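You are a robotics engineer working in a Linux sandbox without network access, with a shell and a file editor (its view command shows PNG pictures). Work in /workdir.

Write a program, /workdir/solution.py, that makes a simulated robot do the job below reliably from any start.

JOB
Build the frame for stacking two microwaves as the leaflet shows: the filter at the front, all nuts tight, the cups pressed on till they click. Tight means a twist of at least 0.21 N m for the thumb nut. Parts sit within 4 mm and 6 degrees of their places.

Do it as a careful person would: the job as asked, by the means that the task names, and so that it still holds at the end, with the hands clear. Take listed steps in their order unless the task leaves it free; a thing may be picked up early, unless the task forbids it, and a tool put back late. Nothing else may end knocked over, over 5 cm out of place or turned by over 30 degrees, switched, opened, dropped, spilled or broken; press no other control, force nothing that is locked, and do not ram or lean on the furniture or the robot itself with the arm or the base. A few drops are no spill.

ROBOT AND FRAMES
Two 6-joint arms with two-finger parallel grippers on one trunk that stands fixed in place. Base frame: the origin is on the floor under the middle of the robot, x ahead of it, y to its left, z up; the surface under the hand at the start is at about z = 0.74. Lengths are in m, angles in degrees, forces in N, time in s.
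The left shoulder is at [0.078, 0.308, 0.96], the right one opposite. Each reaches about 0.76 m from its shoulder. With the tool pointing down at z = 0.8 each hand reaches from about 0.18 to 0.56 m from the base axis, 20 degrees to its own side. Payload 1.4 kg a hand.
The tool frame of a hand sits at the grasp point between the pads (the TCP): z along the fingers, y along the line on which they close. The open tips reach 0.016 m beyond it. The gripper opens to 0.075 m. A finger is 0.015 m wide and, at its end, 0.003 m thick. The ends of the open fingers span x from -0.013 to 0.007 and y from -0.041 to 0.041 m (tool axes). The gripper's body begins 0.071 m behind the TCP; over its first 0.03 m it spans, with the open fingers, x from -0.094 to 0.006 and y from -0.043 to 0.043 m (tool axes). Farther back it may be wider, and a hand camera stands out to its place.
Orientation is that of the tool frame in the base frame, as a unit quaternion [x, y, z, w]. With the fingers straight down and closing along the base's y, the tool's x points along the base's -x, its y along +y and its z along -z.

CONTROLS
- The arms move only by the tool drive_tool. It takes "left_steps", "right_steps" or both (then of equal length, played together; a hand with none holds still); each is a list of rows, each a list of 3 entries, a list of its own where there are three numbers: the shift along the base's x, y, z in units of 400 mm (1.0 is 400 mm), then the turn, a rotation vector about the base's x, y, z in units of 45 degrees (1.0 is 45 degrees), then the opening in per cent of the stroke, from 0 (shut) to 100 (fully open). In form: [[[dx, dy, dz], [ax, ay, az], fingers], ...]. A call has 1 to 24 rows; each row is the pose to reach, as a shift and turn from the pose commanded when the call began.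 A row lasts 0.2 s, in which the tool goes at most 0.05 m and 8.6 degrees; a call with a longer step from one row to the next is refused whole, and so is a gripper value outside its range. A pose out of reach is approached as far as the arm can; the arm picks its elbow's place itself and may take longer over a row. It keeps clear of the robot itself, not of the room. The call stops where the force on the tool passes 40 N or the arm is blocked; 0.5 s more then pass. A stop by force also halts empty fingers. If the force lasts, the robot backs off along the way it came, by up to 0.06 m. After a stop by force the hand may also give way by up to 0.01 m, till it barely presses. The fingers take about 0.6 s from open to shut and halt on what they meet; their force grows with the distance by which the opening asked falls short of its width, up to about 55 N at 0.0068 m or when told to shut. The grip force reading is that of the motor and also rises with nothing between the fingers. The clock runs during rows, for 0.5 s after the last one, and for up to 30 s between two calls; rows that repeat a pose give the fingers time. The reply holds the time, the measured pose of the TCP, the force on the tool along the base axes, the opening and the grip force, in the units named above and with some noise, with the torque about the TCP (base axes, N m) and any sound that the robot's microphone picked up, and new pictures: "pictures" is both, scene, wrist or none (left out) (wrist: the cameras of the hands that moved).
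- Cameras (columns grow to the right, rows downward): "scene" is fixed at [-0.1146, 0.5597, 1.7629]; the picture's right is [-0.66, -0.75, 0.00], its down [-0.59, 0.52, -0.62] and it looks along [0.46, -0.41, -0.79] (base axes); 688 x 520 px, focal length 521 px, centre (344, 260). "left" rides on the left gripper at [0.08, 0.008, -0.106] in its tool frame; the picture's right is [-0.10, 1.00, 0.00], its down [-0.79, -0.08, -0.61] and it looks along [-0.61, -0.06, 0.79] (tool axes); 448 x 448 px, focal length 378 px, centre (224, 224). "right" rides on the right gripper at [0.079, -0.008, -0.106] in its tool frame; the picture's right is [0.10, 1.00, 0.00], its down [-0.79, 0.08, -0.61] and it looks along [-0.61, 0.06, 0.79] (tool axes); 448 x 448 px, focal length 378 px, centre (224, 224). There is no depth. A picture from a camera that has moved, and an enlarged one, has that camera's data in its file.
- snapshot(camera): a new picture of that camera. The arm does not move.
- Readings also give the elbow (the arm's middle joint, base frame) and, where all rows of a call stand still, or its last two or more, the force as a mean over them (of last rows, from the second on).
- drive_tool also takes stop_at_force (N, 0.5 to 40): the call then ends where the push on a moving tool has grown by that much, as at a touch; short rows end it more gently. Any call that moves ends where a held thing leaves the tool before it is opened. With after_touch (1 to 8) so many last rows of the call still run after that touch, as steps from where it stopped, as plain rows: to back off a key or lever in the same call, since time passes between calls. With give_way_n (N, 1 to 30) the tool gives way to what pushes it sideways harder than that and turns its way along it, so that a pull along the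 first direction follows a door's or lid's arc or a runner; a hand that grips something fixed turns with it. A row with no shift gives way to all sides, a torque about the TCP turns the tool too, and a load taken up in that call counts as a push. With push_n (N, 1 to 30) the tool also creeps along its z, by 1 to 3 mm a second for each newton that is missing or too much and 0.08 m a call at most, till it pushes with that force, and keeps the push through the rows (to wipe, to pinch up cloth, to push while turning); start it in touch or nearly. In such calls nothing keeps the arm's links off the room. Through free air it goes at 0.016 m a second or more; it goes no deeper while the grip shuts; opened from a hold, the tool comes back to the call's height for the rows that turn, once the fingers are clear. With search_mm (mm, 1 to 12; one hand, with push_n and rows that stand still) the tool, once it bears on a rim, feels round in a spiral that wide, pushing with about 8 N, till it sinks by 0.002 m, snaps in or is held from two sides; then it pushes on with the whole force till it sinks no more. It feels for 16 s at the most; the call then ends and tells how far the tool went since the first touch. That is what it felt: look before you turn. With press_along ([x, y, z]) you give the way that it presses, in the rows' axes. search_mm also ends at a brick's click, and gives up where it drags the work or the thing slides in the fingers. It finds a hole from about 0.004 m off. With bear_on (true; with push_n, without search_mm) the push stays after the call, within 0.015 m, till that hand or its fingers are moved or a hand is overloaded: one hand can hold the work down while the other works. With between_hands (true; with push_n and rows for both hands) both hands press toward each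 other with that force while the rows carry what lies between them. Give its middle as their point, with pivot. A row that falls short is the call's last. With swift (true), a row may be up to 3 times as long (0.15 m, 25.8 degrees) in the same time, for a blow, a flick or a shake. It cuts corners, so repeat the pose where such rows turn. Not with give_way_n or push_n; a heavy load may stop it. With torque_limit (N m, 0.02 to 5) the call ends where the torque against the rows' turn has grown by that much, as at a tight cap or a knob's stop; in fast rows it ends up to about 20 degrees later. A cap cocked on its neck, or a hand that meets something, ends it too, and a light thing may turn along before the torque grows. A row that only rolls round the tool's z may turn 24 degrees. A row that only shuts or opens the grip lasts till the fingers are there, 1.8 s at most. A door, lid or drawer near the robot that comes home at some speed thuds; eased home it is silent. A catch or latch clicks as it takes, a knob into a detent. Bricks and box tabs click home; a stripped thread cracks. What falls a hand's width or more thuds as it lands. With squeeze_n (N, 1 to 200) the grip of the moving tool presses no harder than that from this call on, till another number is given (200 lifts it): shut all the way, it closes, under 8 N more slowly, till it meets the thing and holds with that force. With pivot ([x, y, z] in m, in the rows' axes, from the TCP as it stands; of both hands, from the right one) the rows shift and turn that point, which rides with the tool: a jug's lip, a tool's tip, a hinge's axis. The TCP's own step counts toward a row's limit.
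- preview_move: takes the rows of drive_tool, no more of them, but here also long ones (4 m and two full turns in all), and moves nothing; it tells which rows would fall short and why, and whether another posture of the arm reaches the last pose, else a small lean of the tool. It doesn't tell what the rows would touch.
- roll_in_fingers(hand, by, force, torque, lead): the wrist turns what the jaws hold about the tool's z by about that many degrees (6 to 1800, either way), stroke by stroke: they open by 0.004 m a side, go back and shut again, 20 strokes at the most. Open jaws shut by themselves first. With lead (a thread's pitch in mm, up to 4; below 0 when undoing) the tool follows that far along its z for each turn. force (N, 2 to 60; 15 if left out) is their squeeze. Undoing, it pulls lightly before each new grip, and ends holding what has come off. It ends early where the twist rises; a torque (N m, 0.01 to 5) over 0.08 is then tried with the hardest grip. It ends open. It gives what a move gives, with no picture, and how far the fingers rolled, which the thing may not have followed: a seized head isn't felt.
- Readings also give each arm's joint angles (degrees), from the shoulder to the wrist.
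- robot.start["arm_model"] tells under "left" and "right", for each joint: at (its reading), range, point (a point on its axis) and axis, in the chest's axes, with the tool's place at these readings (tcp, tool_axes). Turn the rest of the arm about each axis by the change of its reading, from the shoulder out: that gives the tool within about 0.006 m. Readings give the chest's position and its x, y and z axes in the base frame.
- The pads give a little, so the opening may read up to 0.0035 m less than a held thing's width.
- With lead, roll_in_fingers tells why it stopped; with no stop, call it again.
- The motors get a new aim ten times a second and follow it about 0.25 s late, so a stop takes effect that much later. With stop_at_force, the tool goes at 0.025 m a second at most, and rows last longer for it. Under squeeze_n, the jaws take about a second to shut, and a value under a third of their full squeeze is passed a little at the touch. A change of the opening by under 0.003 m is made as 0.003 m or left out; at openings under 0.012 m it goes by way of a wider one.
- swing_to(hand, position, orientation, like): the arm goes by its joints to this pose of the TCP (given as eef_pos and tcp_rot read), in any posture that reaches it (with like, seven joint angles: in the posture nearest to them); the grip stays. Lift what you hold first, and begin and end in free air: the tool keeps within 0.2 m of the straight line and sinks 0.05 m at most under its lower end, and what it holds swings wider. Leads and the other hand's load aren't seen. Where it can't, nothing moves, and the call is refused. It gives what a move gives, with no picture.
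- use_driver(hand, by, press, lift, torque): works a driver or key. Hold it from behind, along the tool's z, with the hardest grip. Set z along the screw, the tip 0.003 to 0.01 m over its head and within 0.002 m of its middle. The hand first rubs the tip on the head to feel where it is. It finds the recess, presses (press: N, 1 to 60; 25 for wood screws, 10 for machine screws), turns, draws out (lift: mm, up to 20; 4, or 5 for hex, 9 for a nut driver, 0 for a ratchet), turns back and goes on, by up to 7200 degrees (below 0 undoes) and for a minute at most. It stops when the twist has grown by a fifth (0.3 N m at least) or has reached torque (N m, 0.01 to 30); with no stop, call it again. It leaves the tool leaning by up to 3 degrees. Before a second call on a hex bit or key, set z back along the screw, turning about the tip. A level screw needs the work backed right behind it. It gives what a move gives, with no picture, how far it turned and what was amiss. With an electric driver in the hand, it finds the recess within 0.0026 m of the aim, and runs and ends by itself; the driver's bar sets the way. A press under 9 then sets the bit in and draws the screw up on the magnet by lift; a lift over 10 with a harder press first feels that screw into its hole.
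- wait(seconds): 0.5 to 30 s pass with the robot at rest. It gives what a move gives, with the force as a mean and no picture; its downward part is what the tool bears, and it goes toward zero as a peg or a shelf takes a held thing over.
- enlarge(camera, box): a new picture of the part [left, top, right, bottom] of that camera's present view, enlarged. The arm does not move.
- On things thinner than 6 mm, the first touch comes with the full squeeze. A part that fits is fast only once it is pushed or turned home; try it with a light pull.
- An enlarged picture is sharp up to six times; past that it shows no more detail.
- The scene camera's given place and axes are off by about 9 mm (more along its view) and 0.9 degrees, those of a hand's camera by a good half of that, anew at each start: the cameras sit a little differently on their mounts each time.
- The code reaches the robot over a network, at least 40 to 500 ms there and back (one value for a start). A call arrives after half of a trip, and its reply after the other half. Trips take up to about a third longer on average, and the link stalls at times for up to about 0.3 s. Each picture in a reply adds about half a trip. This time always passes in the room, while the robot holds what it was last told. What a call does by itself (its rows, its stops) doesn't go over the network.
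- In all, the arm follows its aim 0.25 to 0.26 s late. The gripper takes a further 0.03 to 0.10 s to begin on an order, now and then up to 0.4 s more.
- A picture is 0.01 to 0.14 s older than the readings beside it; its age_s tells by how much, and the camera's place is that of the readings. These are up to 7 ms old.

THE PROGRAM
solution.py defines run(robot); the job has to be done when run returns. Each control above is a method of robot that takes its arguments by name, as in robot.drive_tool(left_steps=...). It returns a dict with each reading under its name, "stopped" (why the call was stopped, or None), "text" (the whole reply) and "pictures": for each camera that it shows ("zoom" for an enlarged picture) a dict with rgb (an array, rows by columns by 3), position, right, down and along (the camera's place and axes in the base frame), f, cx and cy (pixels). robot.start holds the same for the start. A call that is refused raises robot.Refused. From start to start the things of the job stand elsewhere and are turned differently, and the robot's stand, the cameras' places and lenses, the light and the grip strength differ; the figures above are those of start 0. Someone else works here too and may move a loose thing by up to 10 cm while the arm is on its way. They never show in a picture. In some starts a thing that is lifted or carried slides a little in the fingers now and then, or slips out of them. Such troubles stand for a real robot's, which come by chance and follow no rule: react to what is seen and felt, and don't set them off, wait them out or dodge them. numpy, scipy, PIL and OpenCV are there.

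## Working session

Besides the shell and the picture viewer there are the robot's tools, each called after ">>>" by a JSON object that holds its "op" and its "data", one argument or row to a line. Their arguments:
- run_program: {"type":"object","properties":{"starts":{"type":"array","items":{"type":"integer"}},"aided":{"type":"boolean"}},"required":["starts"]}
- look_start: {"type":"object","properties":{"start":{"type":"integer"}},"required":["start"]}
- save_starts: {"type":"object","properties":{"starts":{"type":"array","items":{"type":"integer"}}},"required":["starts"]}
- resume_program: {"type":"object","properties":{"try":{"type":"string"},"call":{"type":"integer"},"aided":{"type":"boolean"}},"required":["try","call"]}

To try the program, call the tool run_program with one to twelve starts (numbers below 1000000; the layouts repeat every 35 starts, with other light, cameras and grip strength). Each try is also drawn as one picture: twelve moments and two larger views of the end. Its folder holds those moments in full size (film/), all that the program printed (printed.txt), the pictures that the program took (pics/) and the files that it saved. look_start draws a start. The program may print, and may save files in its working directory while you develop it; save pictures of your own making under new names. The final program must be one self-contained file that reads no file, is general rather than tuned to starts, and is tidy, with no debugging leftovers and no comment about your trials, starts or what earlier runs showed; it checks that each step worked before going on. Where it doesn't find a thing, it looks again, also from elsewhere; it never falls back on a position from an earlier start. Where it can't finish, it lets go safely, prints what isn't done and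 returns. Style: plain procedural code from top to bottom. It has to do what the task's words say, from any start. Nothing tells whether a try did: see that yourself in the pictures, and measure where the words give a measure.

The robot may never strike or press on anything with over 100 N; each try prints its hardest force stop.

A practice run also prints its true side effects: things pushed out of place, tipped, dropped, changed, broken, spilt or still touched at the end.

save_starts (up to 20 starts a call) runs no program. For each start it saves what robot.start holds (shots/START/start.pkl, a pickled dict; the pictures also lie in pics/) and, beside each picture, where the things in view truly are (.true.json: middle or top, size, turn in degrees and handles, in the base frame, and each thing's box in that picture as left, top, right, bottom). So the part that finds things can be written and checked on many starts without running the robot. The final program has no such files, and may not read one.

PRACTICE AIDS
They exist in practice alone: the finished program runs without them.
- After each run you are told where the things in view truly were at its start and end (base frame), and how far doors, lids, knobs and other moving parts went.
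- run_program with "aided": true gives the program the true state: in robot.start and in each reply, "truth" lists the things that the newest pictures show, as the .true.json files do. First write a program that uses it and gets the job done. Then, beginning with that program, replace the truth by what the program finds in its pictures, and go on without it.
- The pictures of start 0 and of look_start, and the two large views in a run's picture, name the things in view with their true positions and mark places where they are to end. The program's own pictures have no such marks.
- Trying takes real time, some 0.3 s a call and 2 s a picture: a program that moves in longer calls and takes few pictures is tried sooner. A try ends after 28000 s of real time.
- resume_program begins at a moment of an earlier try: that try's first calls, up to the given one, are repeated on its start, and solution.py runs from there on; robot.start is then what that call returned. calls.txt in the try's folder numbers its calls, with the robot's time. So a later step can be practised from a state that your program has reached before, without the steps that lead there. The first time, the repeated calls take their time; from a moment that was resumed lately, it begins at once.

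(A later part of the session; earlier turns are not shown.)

```bash
cd /workdir; cat runs/023_start0/printed.txt | tail; grep -v -E "see .* (nut|cup|stop)" runs/023_start0/log.txt | cut -c1-170 | head -120
```

```text
[109 149s] RESUMED /workdir/runs/022_start0/ck/0109_surveyed.pkl 149.3 149.3
[109 149s] grasp pillar 3 8 1.8 ('left', 'steep 30', 40, array([ 0., -0., 15.]), array([-20.,  71.,  44.,  36.,  86.,  -7.]))
[112 155s]   see 0112 left  pillar 3 OK  sup 0.82 n 260 sur 1.1 (-0.17 4.31 -2.01 | 0.61 -1.60 -3.71) new ['0.96', '0.81'] share 1.00 seen 1.00 beside 0.00
[112 155s] grasp pillar 3 8 1.4 ('left', 'steep 30', 40, array([ 0., -0., 15.]), array([-20.,  72.,  43.,  37.,  87.,  -6.]))
[114 159s]    hover [[-0.6, -2.8, -0.1]] 0.25
[115 162s]    hover [[1.6, -2.3, 1.3]] 0.22
[117 167s] closed pillar 3 39.8 of 40.0 27.1 (2.49 -2.69 2.16 | 0.35 0.33 0.10)
[118 169s] lifted [-1.7395  0.3045  0.4915] [ -0.6215  -4.0698 -31.7495] [-8.  -3.6 -0.3]
[120 170s]   see 0120 left  pillar 3 OK  sup 0.98 n 210 sur 1.0 (0.21 1.37 2.82 | -0.24 0.38 1.19) 
[123 174s]   see 0123 left  plate OK  sup 0.93 n 44 sur 1.6 (-0.20 0.69 -0.55 | 0.16 -0.02 0.00) 
[123 174s]   see 0123 left  pillar 3 OK  sup 0.65 n 212 sur 2.3 (0.02 -0.18 -0.44 | -0.46 -0.48 -0.17) 
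[127 178s]   see 0127 left  plate OK  sup 0.88 n 25 sur 0.4 (-0.01 0.20 -0.05 | 0.02 -0.01 0.00) 
[127 178s]   see 0127 left  pillar 3 OK  sup 0.73 n 202 sur 0.4 (0.02 -0.12 0.03 | 0.02 -0.06 -0.12) 
[127 178s]    hover [[-0.8, -0.1, -1.0]] 0.15
[128 181s]    hover [[-1.0, -0.0, -0.7]] 0.26
[129 184s]    hover [[-0.5, -0.4, 0.2]] 0.16
[130 187s]    hover [[-2.3, 0.3, 0.7]] 0.72
[131 190s]    hover [[0.9, -0.3, -0.0]] 0.29
[132 193s]    hover [[0.7, -0.4, -0.4]] 0.25
[134 198s] entered [[0.8, 0.5, 1.6]] [0.4 0.2 4.3]
[139 203s]   see 0139 left  pillar 3 OK  sup 0.99 n 215 sur 0.4 (-0.10 0.13 -1.15 | -0.19 0.08 0.08) 
[139 203s]   see 0139 left  plate OK  sup 0.73 n 30 sur 0.7 (0.13 0.25 -0.03 | 0.02 0.01 0.02) 
[139 203s]   see 0139 left  pillar 3 OK  sup 1.00 n 213 sur 0.2 (-0.01 0.07 -0.05 | 0.00 0.01 0.04) 
[139 203s] SEATED? pillar 3 True [[0.8, 0.3, 0.4]] 0.1094821130627105
[139 203s] grasp pillar 4 8 0.8 ('left', 'steep 15', 40, array([-0.,  0., 12.]), array([-40.,  71.,  42.,  54.,  87., -13.]))
[143 209s]   see 0143 left  pillar 4 OK  sup 0.94 n 220 sur 1.1 (-2.51 -1.20 -0.89 | 6.53 -0.30 -2.89) new ['0.95', '0.92'] share 1.00 seen 1.00 beside 0.00
[143 209s] grasp pillar 4 8 0.7 ('left', 'steep 15', 40, array([-0.,  0., 12.]), array([-40.,  71.,  41.,  54.,  87., -13.]))
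[145 213s]    hover [[0.2, -1.5, -1.0]] 0.32
[146 215s] closed pillar 4 39.8 of 40.0 27.4 (0.65 -1.17 0.83 | -0.00 0.29 0.30)
[147 217s] lifted [-2.8972  0.376   0.4142] [  0.0876  -4.161  -30.0601] [-6.2 -5.1 -1.8]
[149 218s]   see 0149 left  pillar 4 OK  sup 1.00 n 222 sur 0.5 (1.46 0.44 -0.48 | 0.16 -0.18 0.97) 
[152 223s]   see 0152 left  plate OK  sup 0.70 n 54 sur 3.8 (2.24 0.58 2.32 | -0.05 -0.21 0.07) 
[152 223s]   see 0152 left  pillar 3 OK  sup 1.00 n 70 sur 1.6 (0.58 0.37 0.63 | 0.01 0.05 -0.07) 
[152 223s]   see 0152 left  pillar 4 OK  sup 0.74 n 225 sur 3.1 (0.52 -0.00 -0.36 | -0.11 0.85 -0.29) 
[156 228s]   see 0156 left  plate OK  sup 0.96 n 26 sur 0.5 (-0.03 0.09 0.07 | -0.02 0.01 -0.01) 
[156 228s]   see 0156 left  pillar 3 OK  sup 1.00 n 12 sur 1.2 (0.42 0.01 -0.41 | -0.03 -0.03 -0.04) 
[156 228s]   see 0156 left  pillar 4 OK  sup 0.86 n 216 sur 4.1 (0.20 0.02 -0.81 | -0.02 0.84 -0.14) 
[156 228s]    hover [[-1.3, 1.1, -1.9]] 0.54
[157 231s]    hover [[-0.1, 0.7, -0.4]] 0.51
[158 234s]    hover [[-0.5, 0.5, -0.3]] 0.32
[159 236s]    hover [[0.4, 0.2, -0.6]] 0.40
[160 238s] entered [[-0.4, 0.8, 1.6]] [ 0.3 -1.   7.2]
[165 244s]   see 0165 left  pillar 4 OK  sup 1.00 n 190 sur 0.6 (-0.87 0.48 0.13 | 0.17 0.09 0.17) 
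[165 244s]   see 0165 left  plate OK  sup 0.96 n 23 sur 0.3 (0.02 0.07 -0.03 | 0.00 0.01 -0.00) 
[165 244s]   see 0165 left  pillar 3 OK  sup 0.97 n 80 sur 2.2 (0.38 0.74 0.99 | 0.14 0.08 -0.02) 
[165 244s]   see 0165 left  pillar 4 OK  sup 1.00 n 190 sur 0.2 (-0.05 -0.00 -0.07 | 0.00 -0.00 0.03) 
[165 244s] SEATED? pillar 4 True [[-0.3, 0.3, 1.2]] 0.12647389948956417
[165 244s] grasp pillar 1 8 1.7 ('right', 'steep 34', 40, array([ 0., -0., 15.]), array([ -7.,   5., 158.,   3., 120.,  76.]))
[169 251s]   see 0169 right pillar 1 OK  sup 0.99 n 200 sur 1.4 (-0.75 -7.05 -1.63 | 1.73 -0.28 0.43) new ['1.00', '0.95'] share 0.98 seen 0.77 beside 0.00
[169 251s] grasp pillar 1 8 1.4 ('right', 'steep 30', 40, array([ 0., -0., 15.]), array([ -8.,   7., 151.,  15., 119.,  75.]))
[171 256s]    hover [[-2.1, 0.6, -1.8]] 0.43
[172 259s]    hover [[-1.0, 0.1, -1.1]] 0.51
[173 261s] closed pillar 1 39.8 of 40.0 27.4 (1.61 -1.47 1.48 | 0.11 0.42 0.32)
[174 263s] lifted [-3.5298  1.1247 -3.7382] [-1.9545  0.5745 -0.7843] [ 0.5 -0.6 -2.2]
[176 264s]   see 0176 right pillar 1 OK  sup 0.98 n 238 sur 1.1 (-0.68 -1.53 2.97 | -0.79 -0.10 0.44) 
[179 269s]   see 0179 right plate BAD sup 0.62 n 47 sur 0.3 (0.08 -0.09 0.04 | 0.01 0.00 -0.00) 
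[179 269s]   see 0179 right pillar 1 OK  sup 0.97 n 240 sur 1.1 (0.04 -0.02 -0.09 | 0.41 -0.07 0.25) 
[183 274s]   see 0183 right plate OK  sup 0.71 n 28 sur 1.4 (0.21 -0.73 0.03 | 0.00 0.07 -0.04) 
[183 274s]   see 0183 right pillar 1 OK  sup 0.97 n 230 sur 0.2 (-0.01 -0.03 0.02 | -0.06 -0.01 0.00) 
[183 274s]    hover [[-2.0, 1.3, 0.3]] 0.16
[184 277s]    hover [[-0.5, 0.2, 0.1]] 0.06
[185 279s] entered [[0.2, -0.4, 0.8]] [-2.2  0.   2.8]
[190 284s]   see 0190 right pillar 1 OK  sup 0.99 n 221 sur 0.6 (-0.53 -0.17 1.44 | -0.27 -0.01 0.08) 
[190 284s]   see 0190 right plate OK  sup 0.75 n 32 sur 0.8 (0.10 -0.34 -0.10 | -0.04 0.01 -0.02) 
[190 284s]   see 0190 right pillar 1 OK  sup 0.99 n 227 sur 0.1 (-0.00 0.01 0.02 | -0.01 -0.00 0.01) 
[190 284s] SEATED? pillar 1 True [[0.5, -0.6, 2.3]] 0.25520151372498934
[190 284s] grasp pillar 2 8 0.6 ('right', 'steep 15', 40, array([-0.,  0., 12.]), array([-42.,  66.,  49.,  52.,  84., -27.]))
[194 291s]   see 0194 right pillar 2 OK  sup 1.00 n 215 sur 0.8 (1.31 0.90 2.13 | 1.04 4.82 -2.26) new ['1.03', '0.92'] share 1.00 seen 1.00 beside 0.00
[194 291s] grasp pillar 2 8 0.5 ('right', 'steep 15', 40, array([-0.,  0., 12.]), array([-42.,  66.,  50.,  52.,  84., -27.]))
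[196 295s]    hover [[-0.9, -0.8, 1.0]] 0.39
[197 297s] closed pillar 2 39.8 of 40.0 26.2 (3.46 0.32 2.80 | -0.07 0.51 -0.08)
[198 300s] lifted [-3.287   0.2722 -1.4404] [-3.9933  2.9903 -6.002 ] [-6.4  5.5 -2.5]
[200 301s]   see 0200 right pillar 2 OK  sup 0.98 n 249 sur 1.6 (-2.51 0.45 4.00 | 0.12 0.31 0.23) 
[203 305s]   see 0203 right plate OK  sup 0.77 n 47 sur 1.2 (-0.09 -0.40 -0.28 | -0.08 0.01 0.03) 
[203 305s]   see 0203 right pillar 1 OK  sup 1.00 n 57 sur 1.4 (0.02 0.55 -1.75 | 0.13 0.01 0.01) 
[203 305s]   see 0203 right pillar 2 OK  sup 0.97 n 252 sur 0.5 (-0.01 0.08 0.01 | 0.06 -0.15 -0.14) 
[207 310s]   see 0207 right plate OK  sup 0.97 n 30 sur 0.4 (0.06 -0.07 0.00 | 0.02 0.02 0.00) 
[207 310s]   see 0207 right pillar 1 OK  sup 1.00 n 32 sur 1.4 (0.56 0.07 -0.47 | 0.05 -0.04 0.04) 
[207 310s]   see 0207 right pillar 2 OK  sup 0.97 n 242 sur 0.3 (0.01 0.02 0.02 | -0.06 0.01 -0.07) 
[207 310s]    hover [[-1.7, -0.5, -0.3]] 0.58
[208 313s]    hover [[-0.3, -0.6, -1.4]] 0.53
[209 316s]    hover [[-0.2, -0.4, -1.1]] 0.50
[210 318s] entered [[0.6, 0.0, -0.1]] [-0.8  0.4  3.5]
[215 324s]   see 0215 right pillar 2 OK  sup 1.00 n 209 sur 0.2 (0.18 0.08 0.51 | 0.19 0.09 -0.02) 
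[215 324s]   see 0215 right plate OK  sup 0.89 n 35 sur 0.3 (-0.07 -0.01 -0.06 | -0.02 0.00 0.02) 
[215 324s]   see 0215 right pillar 1 OK  sup 0.97 n 110 sur 2.3 (0.81 -0.26 0.36 | -0.07 -0.05 0.09) 
[215 324s]   see 0215 right pillar 2 OK  sup 1.00 n 211 sur 0.1 (0.04 0.00 0.06 | 0.01 0.01 0.02) 
[215 324s] SEATED? pillar 2 True [[0.2, -0.3, 0.3]] 0.5501160910231639
[216 325s] CHECKPOINT pillars real 333
```

```bash
cd /workdir; ls; wc -l src/*.py dev/*.py; cat src/10_geometry.py src/20_shapes.py
```

```text
dev
m.png
m2.png
pics
runs
shots
solution.py
src
start0
   158 src/10_geometry.py
   188 src/20_shapes.py
   188 src/30_filter.py
   239 src/40_vision.py
   185 src/45_discover.py
   273 src/50_motion.py
   115 src/60_survey.py
   113 src/70_grasps.py
   255 src/80_handling.py
    25 dev/base0.py
    82 dev/base1.py
    11 dev/build.py
    32 dev/cal.py
    59 dev/cal0.py
    30 dev/cal1.py
    23 dev/cal2.py
    58 dev/cal3.py
     7 dev/calls.py
    38 dev/dims.py
    32 dev/e1.py
     7 dev/e10.py
     4 dev/e11.py
     6 dev/e12.py
    23 dev/e2.py
    27 dev/e3.py
     9 dev/e4.py
    28 dev/e5.py
    35 dev/e6.py
    12 dev/e7.py
    16 dev/e8.py
    23 dev/e9.py
    56 dev/harness.py
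    29 dev/kin.py
    60 dev/lib.py
    14 dev/mont.py
    25 dev/rect0.py
     8 dev/show.py
    17 dev/t10.py
     8 dev/t11.py
    12 dev/t12.py
    13 dev/t13.py
    28 dev/t14.py
    18 dev/t15.py
    13 dev/t16.py
    20 dev/t17.py
    32 dev/t18.py
    11 dev/t2.py
    13 dev/t3.py
    23 dev/t4.py
    22 dev/t5.py
    13 dev/t6.py
    16 dev/t7.py
    33 dev/t8.py
    16 dev/t9.py
    18 dev/t_cal.py
    17 dev/tab.py
    87 dev/vis0.py
  2923 total
"""Builds the stacking frame for two microwaves with two soft arms.

One Kalman filter holds the errors of both arms and cameras and the pose of
every part. Edge models of the parts, fitted to the pictures, feed it.
Lengths are in metres, joint angles in degrees, poses are 4 x 4 matrices.
"""
import math

import cv2
import numpy as np
from scipy.ndimage import gaussian_filter1d
from scipy.spatial import ConvexHull
from scipy.spatial.transform import Rotation

MM = 0.001
DEG = math.pi / 180
TABLE = 0.74
SIDE = {'left': 1, 'right': -1}
OTHER = {'left': 'right', 'right': 'left'}
RANDOM = np.random.default_rng(1)


# ---------------------------------------------------------------- poses

def shift(x=0.0, y=0.0, z=0.0):
    pose = np.eye(4)
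    pose[:3, 3] = x, y, z
    return pose


def turn(axis, degrees):
    i, j = (axis + 1) % 3, (axis + 2) % 3
    pose = np.eye(4)
    pose[i, i] = pose[j, j] = math.cos(degrees * DEG)
    pose[j, i] = math.sin(degrees * DEG)
    pose[i, j] = -pose[j, i]
    return pose


def twist(six):
    """The pose that a shift and a rotation vector stand for."""
    pose = shift(*six[:3])
    pose[:3, :3] = cv2.Rodrigues(np.array(six[3:], float))[0]
    return pose


def untwist(pose):
    return np.r_[pose[:3, 3], Rotation.from_matrix(pose[:3, :3]).as_rotvec()]


def inverse(pose):
    back = np.eye(4)
    back[:3, :3] = pose[:3, :3].T
    back[:3, 3] = -pose[:3, :3].T @ pose[:3, 3]
    return back


def adjoint(pose):
    """Carries a small twist from a pose's own axes into its parent's."""
    out = np.zeros((6, 6))
    out[:3, :3] = out[3:, 3:] = pose[:3, :3]
    out[:3, 3:] = np.cross(pose[:3, 3], pose[:3, :3].T).T
    return out


def moved(pose, points):
    return np.asarray(points, float) @ pose[:3, :3].T + pose[:3, 3]


def between(a, b, share):
    step = untwist(inverse(a) @ b)
    return a @ twist(step * share)


def angle_between(a, b):
    cosine = (np.sum(a[:3, :3] * b[:3, :3]) - 1) / 2
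    return math.acos(min(1.0, max(-1.0, cosine))) / DEG


def spread(x, y, z, about_x, about_y, about_z):
    """A covariance from deviations in millimetres and degrees."""
    return np.diag(np.array([x * MM, y * MM, z * MM,
                             about_x * DEG, about_y * DEG, about_z * DEG]) ** 2)


DOWN = turn(1, 180)


def pointing(yaw=0.0, tilt=0.0, side=0.0):
    """The tool turned by yaw, its fingers tilted forward and sideways from straight down."""
    return turn(2, yaw) @ turn(0, side) @ turn(1, -tilt) @ DOWN


# ---------------------------------------------------------------- arm kinematics

LOW = np.array([-148.0, -88, 19, -88, 2, -118])
HIGH = np.array([173.0, 118, 175, 88, 178, 118])
JOINT_AXIS = (2, 1, 1, 1, 0, 2)
FLANGE = shift(-0.044, 0, -0.1663) @ DOWN


def arm_frames(hand, q):
    """The frame behind each of the six joints, then the tool's."""
    s = SIDE[hand]
    frames = [shift(0.06, 0.3 * s, 0.96) @ turn(2, -s * q[0])]
    frames.append(frames[-1] @ shift(0.02) @ turn(1, q[1]))
    frames.append(frames[-1] @ shift(z=0.264) @ turn(1, q[2] - 90))
    frames.append(frames[-1] @ shift(0.245, 0, 0.06) @ turn(1, q[3] - 90))
    frames.append(frames[-1] @ shift(z=-0.074) @ turn(0, s * (q[4] - 90)))
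    frames.append(frames[-1] @ turn(2, s * q[5]))
    frames.append(frames[-1] @ FLANGE)
    return np.array(frames)


def joint_twists(hand, frames):
    """One column for each joint: the twist about the origin for a radian of it."""
    s = SIDE[hand]
    axes = frames[range(6), :3, JOINT_AXIS] * np.array([-s, 1, 1, 1, s, s])[:, None]
    return np.c_[np.cross(frames[:6, :3, 3], axes), axes].T


def arm_joints(hand, tool):
    """The joint angles for a tool pose, or None out of reach."""
    s = SIDE[hand]
    wrist = tool[:3, 3] - 0.044 * tool[:3, 0] - 0.1663 * tool[:3, 2] - [0.06, 0.3 * s, 0.96]
    swing = math.atan2(wrist[1], wrist[0]) / DEG
    local = turn(2, -swing) @ tool
    pitch = math.atan2(local[0, 2], -local[2, 2])
    side = math.asin(min(1.0, max(-1.0, local[1, 2]))) / DEG
    out = math.hypot(wrist[0], wrist[1]) - 0.02 - 0.074 * math.sin(pitch)
    up = wrist[2] + 0.074 * math.cos(pitch)
    upper, fore = 0.264, math.hypot(0.245, 0.06)
    cosine = (out ** 2 + up ** 2 - upper ** 2 - fore ** 2) / (2 * upper * fore)
    if abs(cosine) > 1:
        return None
    bend = math.acos(cosine)
    shoulder = math.atan2(out, up) - math.atan2(fore * math.sin(bend), upper + fore * cosine)
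    elbow = bend + math.atan2(0.06, 0.245)
    rest = turn(0, -side) @ turn(1, pitch / DEG) @ local @ DOWN
    return np.array([-s * swing, shoulder / DEG, elbow / DEG, 180 - (pitch + shoulder + elbow) / DEG,
                     90 + s * side, s * math.atan2(rest[1, 0], rest[0, 0]) / DEG])


def weight_torques(hand, q, load=None):
    """What the arm's weight, and a load (mass, place in the tool frame), do to each joint."""
    frames = arm_frames(hand, q)
    at = frames[:, :3, 3]
    masses = [(1, 1.3, (at[1] + at[2]) / 2), (2, 0.9, (at[2] + at[3]) / 2),
              (3, 0.45, (at[3] + at[4]) / 2), (4, 0.35, at[4]),
              (5, 0.8, moved(frames[6], (-0.044, 0, -0.1)))]
    if load:
        masses.append((5, load[0], moved(frames[6], load[1])))
    wrenches = np.zeros((6, 6))
    for last, mass, place in masses:
        wrenches[:last + 1] += 9.81 * mass * np.array([0, 0, -1, -place[1], place[0], 0])
    return np.sum(wrenches * joint_twists(hand, frames).T, axis=1)


# ---------------------------------------------------------------- shapes, in millimetres

def block(x, y, z):
    return np.array([(a, b, c) for a in x for b in y for c in z], float)


def ring(x, y, z, radius, count=48):
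    angles = np.linspace(0, 2 * math.pi, count + 1)
    return np.c_[x + radius * np.cos(angles), y + radius * np.sin(angles), np.full(count + 1, z)]


def drum(x, y, z, radius):
    return np.vstack([ring(x, y, end, radius, 12)[:-1] for end in z])


def outline(corners):
    return [np.array([a, b], float) for a, b in zip(corners, list(corners[1:]) + [corners[0]])]


def rectangle(x, y, z):
    return outline([(x[0], y[0], z), (x[1], y[0], z), (x[1], y[1], z), (x[0], y[1], z)])


def uprights(corners, z):
    return [np.array([(x, y, z[0]), (x, y, z[1])], float) for x, y in corners]


def block_edges(x, y, z):
    return rectangle(x, y, z[0]) + rectangle(x, y, z[1]) + uprights([(a, b) for a in x for b in y], z)


def hull_planes(points):
    """Rows (normal, offset) that are negative inside the points' hull, in metres."""
    return np.unique(np.round(ConvexHull(np.asarray(points) * MM).equations, 6), axis=0)


def filling(corners, step):
    """Balls (x, y, z, radius) that roughly fill the box round some corners, in metres."""
    low, high = corners.min(axis=0), corners.max(axis=0)
    radius = min((high - low).min() / 2, step / 2)
    axes = [np.linspace(a + radius, b - radius, int(math.ceil((b - a - 2 * radius) / step)) + 1)
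            for a, b in zip(low, high)]
    return np.array([(*centre, radius) for centre in block(*axes)]) * MM


def shape(solids, edges=(), rounds=(), mass=0.0):
    """Convex solids for hiding and touching, sampled edges, and upright cylinders for their outlines."""
    points, tangents, groups = [np.zeros((0, 3))], [np.zeros((0, 3))], []
    for group, line in enumerate(edges):
        for a, b in zip(line[:-1], line[1:]):
            length = np.linalg.norm(b - a)
            count = int(math.ceil(length / (0.7 if length < 60 else 1.5)))
            points.append(a + (b - a) * (np.arange(count)[:, None] + 0.5) / count)
            tangents.append(np.tile((b - a) / length, (count, 1)))
            groups += [group] * count
    corners = np.vstack(solids)
    return dict(points=np.vstack(points) * MM, tangents=np.vstack(tangents), groups=np.array(groups, int),
                rounds=np.array(rounds, float) * MM, solids=[hull_planes(solid) for solid in solids],
                corners=corners * MM, size=np.ptp(corners, axis=0).max() * MM, mass=mass,
                balls=np.vstack([filling(solid, 12) for solid in solids]))


STUDS = [(x, y) for x in (-130, 130) for y in (-230, 230)]


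def plate_shape():
    solids = [block((-160, 160), (-260, 260), (0, 3))]
    edges = rectangle((-159.7, 159.7), (-259.7, 259.7), 2.7) + rectangle((-110, -70), (-70, 70), 3.4)
    for x, y in STUDS:
        boss = (x - 9.5, x + 9.5), (y - 9.5, y + 9.5), (3, 11)
        solids += [block(*boss), drum(x, y, (3, 83), 4)]
        edges += [ring(x, y, 82.7, 3.45, 16)]
    return shape(solids, edges, [(x, y, 14, 81, 3.9) for x, y in STUDS])


def pillar_shape():
    edges = []
    for quarter in range(4):
        face = []
        for z in (-25, 25):
            face += [np.array(pair, float) for pair in (
                [(20, -20, z), (20, -3.3, z)], [(20, 3.3, z), (20, 20, z)], [(10.55, -10.55, z), (10.55, 10.55, z)])]
        face += uprights([(20, 20)], (-25, 25)) + uprights([(20, -2.25), (20, 2.25)], (-21, 21))
        edges += [moved(turn(2, 90 * quarter), line) for line in face]
    return shape([block((-20, 20), (-20, 20), (-25, 25))], edges, mass=0.05)


def panel_shape(length, mass, slots=()):
    sides = (-length / 2, length / 2), (-1.5, 1.5), (-24, 24)
    edges = block_edges(*sides)
    for x in slots:
        for y in sides[1]:
            edges += outline([(x - 4, y, -14.75), (x + 4, y, -14.75), (x + 4, y, 14.75), (x - 4, y, 14.75)])
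    return shape([block(*sides)], edges, mass=mass)


def rail_shape():
    sides = (-205, 232.5), (-22.5, 22.5), (-5, 5)
    edges = block_edges(*sides) + rectangle((213.25, 220.25), (-10.75, 10.75), 5)
    edges += [ring(x, 0, 5, 4.95, 24) for x in (-130, 130)] + [ring(x, 0, 12, 4.0, 24) for x in (-180, 180)]
    return shape([block(*sides)] + [drum(x, 0, (5, 12), 4.5) for x in (-180, 180)], edges, mass=0.2)


def nut_shape():
    edges = [ring(0, 0, 7.25, 14), ring(0, 0, 7.25, 4.35), ring(0, 0, -2.75, 14.2), ring(0, 0, -7.25, 8),
             ring(0, 0, -7.25, 4.35)]
    return shape([drum(0, 0, (-2.75, 7.25), 14.3), drum(0, 0, (-7.25, -2.75), 8)], edges,
                 [(0, 0, -2.5, 7, 14.4)], mass=0.02)


def cup_shape():
    edges = [ring(0, 0, -9, 20), ring(0, 0, 9, 20), ring(0, 0, 9, 17.45)]
    return shape([drum(0, 0, (-9, 9), 20)], edges, [(0, 0, -9, 9, 20)], mass=0.02)


def stop_shape():
    body, tongue = ((-7, 7), (-18, 18), (-15.5, 24.5)), ((-2.75, 2.75), (-9.5, 9.5), (-24.5, -15.5))
    rounded = (-6.6, 6.6), (-17.6, 17.6), (-15.1, 24.1)
    return shape([block(*rounded), block(*tongue)], block_edges(*rounded) + block_edges(*tongue), mass=0.02)


SHAPE = {
    'plate': plate_shape(), 'pillar': pillar_shape(), 'rail': rail_shape(), 'filter': panel_shape(430, 0.07),
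    'short vent': panel_shape(230, 0.15, range(-80, 81, 20)), 'long vent': panel_shape(430, 0.28, range(-180, 181, 20)),
    'nut': nut_shape(), 'cup': cup_shape(), 'stop': stop_shape(),
}

# A finger's cross-sections in the tool frame: z, x from, x to, thickness.
FINGER = np.array([(16, -7, 5, 3), (0, -20, 5, 6), (-22, -40, 4, 11), (-38, -60, 3, 19), (-57, -97, 2, 27)], float)
FINGER_SOLIDS = {s: [hull_planes(np.vstack([block((a, b), (0, s * thick), (z,)) for z, a, b, thick in FINGER[i:i + 2]]))
                     for i in range(len(FINGER) - 1)] for s in (1, -1)}
TOOL_BLOCKS = [block((-97, 2), (-46, 46), (-85, -57)), block((-75, -13), (-31, 31), (-200, -85)),
               block((-142, -75), (-31, 31), (-215, -140)), block((70, 101), (-20, 20), (-135, -106)),
               block((-15, 75), (-16, 16), (-160, -128))]
LINK_BLOCKS = {1: block((-40, 40), (-45, 45), (-35, 300)), 2: block((-35, 280), (-42, 42), (-30, 98)),
               3: block((-35, 35), (-35, 35), (-100, 30))}
ROBOT_BLOCKS = [block((-400, 158), (-440, 440), (845, 895)), block((-60, 60), (-80, 80), (895, 1400))] + [
    block((10, 110), (y - 50, y + 50), (895, 1000)) for y in (-300, 300)]


def finger_balls():
    balls = []
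    for z in (14.5, 10, 5, 0, -6, -13, -21, -30, -40, -50):
        a, b, thick = (np.interp(-z, -FINGER[:, 0], FINGER[:, i]) for i in (1, 2, 3))
        for x in np.linspace(a + thick / 2, b - thick / 2, int((b - a) / max(thick, 5)) + 1):
            balls.append((x, thick / 2, z, thick / 2))
    return np.array(balls) * MM


FINGER_BALLS = finger_balls()
TOOL_BALLS = np.vstack([filling(corners, 26) for corners in TOOL_BLOCKS]) + (0, 0, 0, 0.004)
LINK_BALLS = {link: filling(corners, 80) for link, corners in LINK_BLOCKS.items()}
TOOL_SOLIDS = [hull_planes(corners) for corners in TOOL_BLOCKS]
LINK_SOLIDS = {link: hull_planes(corners) for link, corners in LINK_BLOCKS.items()}
ROBOT_SOLIDS = [hull_planes(corners) for corners in ROBOT_BLOCKS]
TABLE_SOLID = hull_planes(block((100, 1200), (-1000, 1000), (600, 740)))
LEAFLET_SOLID = hull_planes(np.vstack([block((290, 500), (-330, 330), (0,)), block((400, 500), (-330, 330), (320,))]))


def placed(planes, pose, grow=0.0):
    planes = planes @ inverse(pose)
    planes[:, 3] -= grow
    return planes


def arm_solids(hand, grow=0.0):
    frames = true_frames(hand, true_joints(hand))
    solids = [placed(planes, frames[link], grow) for link, planes in LINK_SOLIDS.items()]
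    solids += [placed(planes, frames[6], grow) for planes in TOOL_SOLIDS]
    for s, pieces in FINGER_SOLIDS.items():
        solids += [placed(planes, frames[6] @ shift(y=s * ARM[hand]['opening'] / 2), grow) for planes in pieces]
    return solids


def body_solids(name, grow=0.0):
    pose = where(name)
    return [placed(planes, pose, grow) for planes in SHAPE[BODY[name]['kind']]['solids']]


def things():
    return [name for name, body in BODY.items() if body['kind']]


def bundle(solids):
    """All planes in one array, with the row at which each solid begins."""
    return np.vstack(solids), np.cumsum([0] + [len(planes) for planes in solids[:-1]])
```

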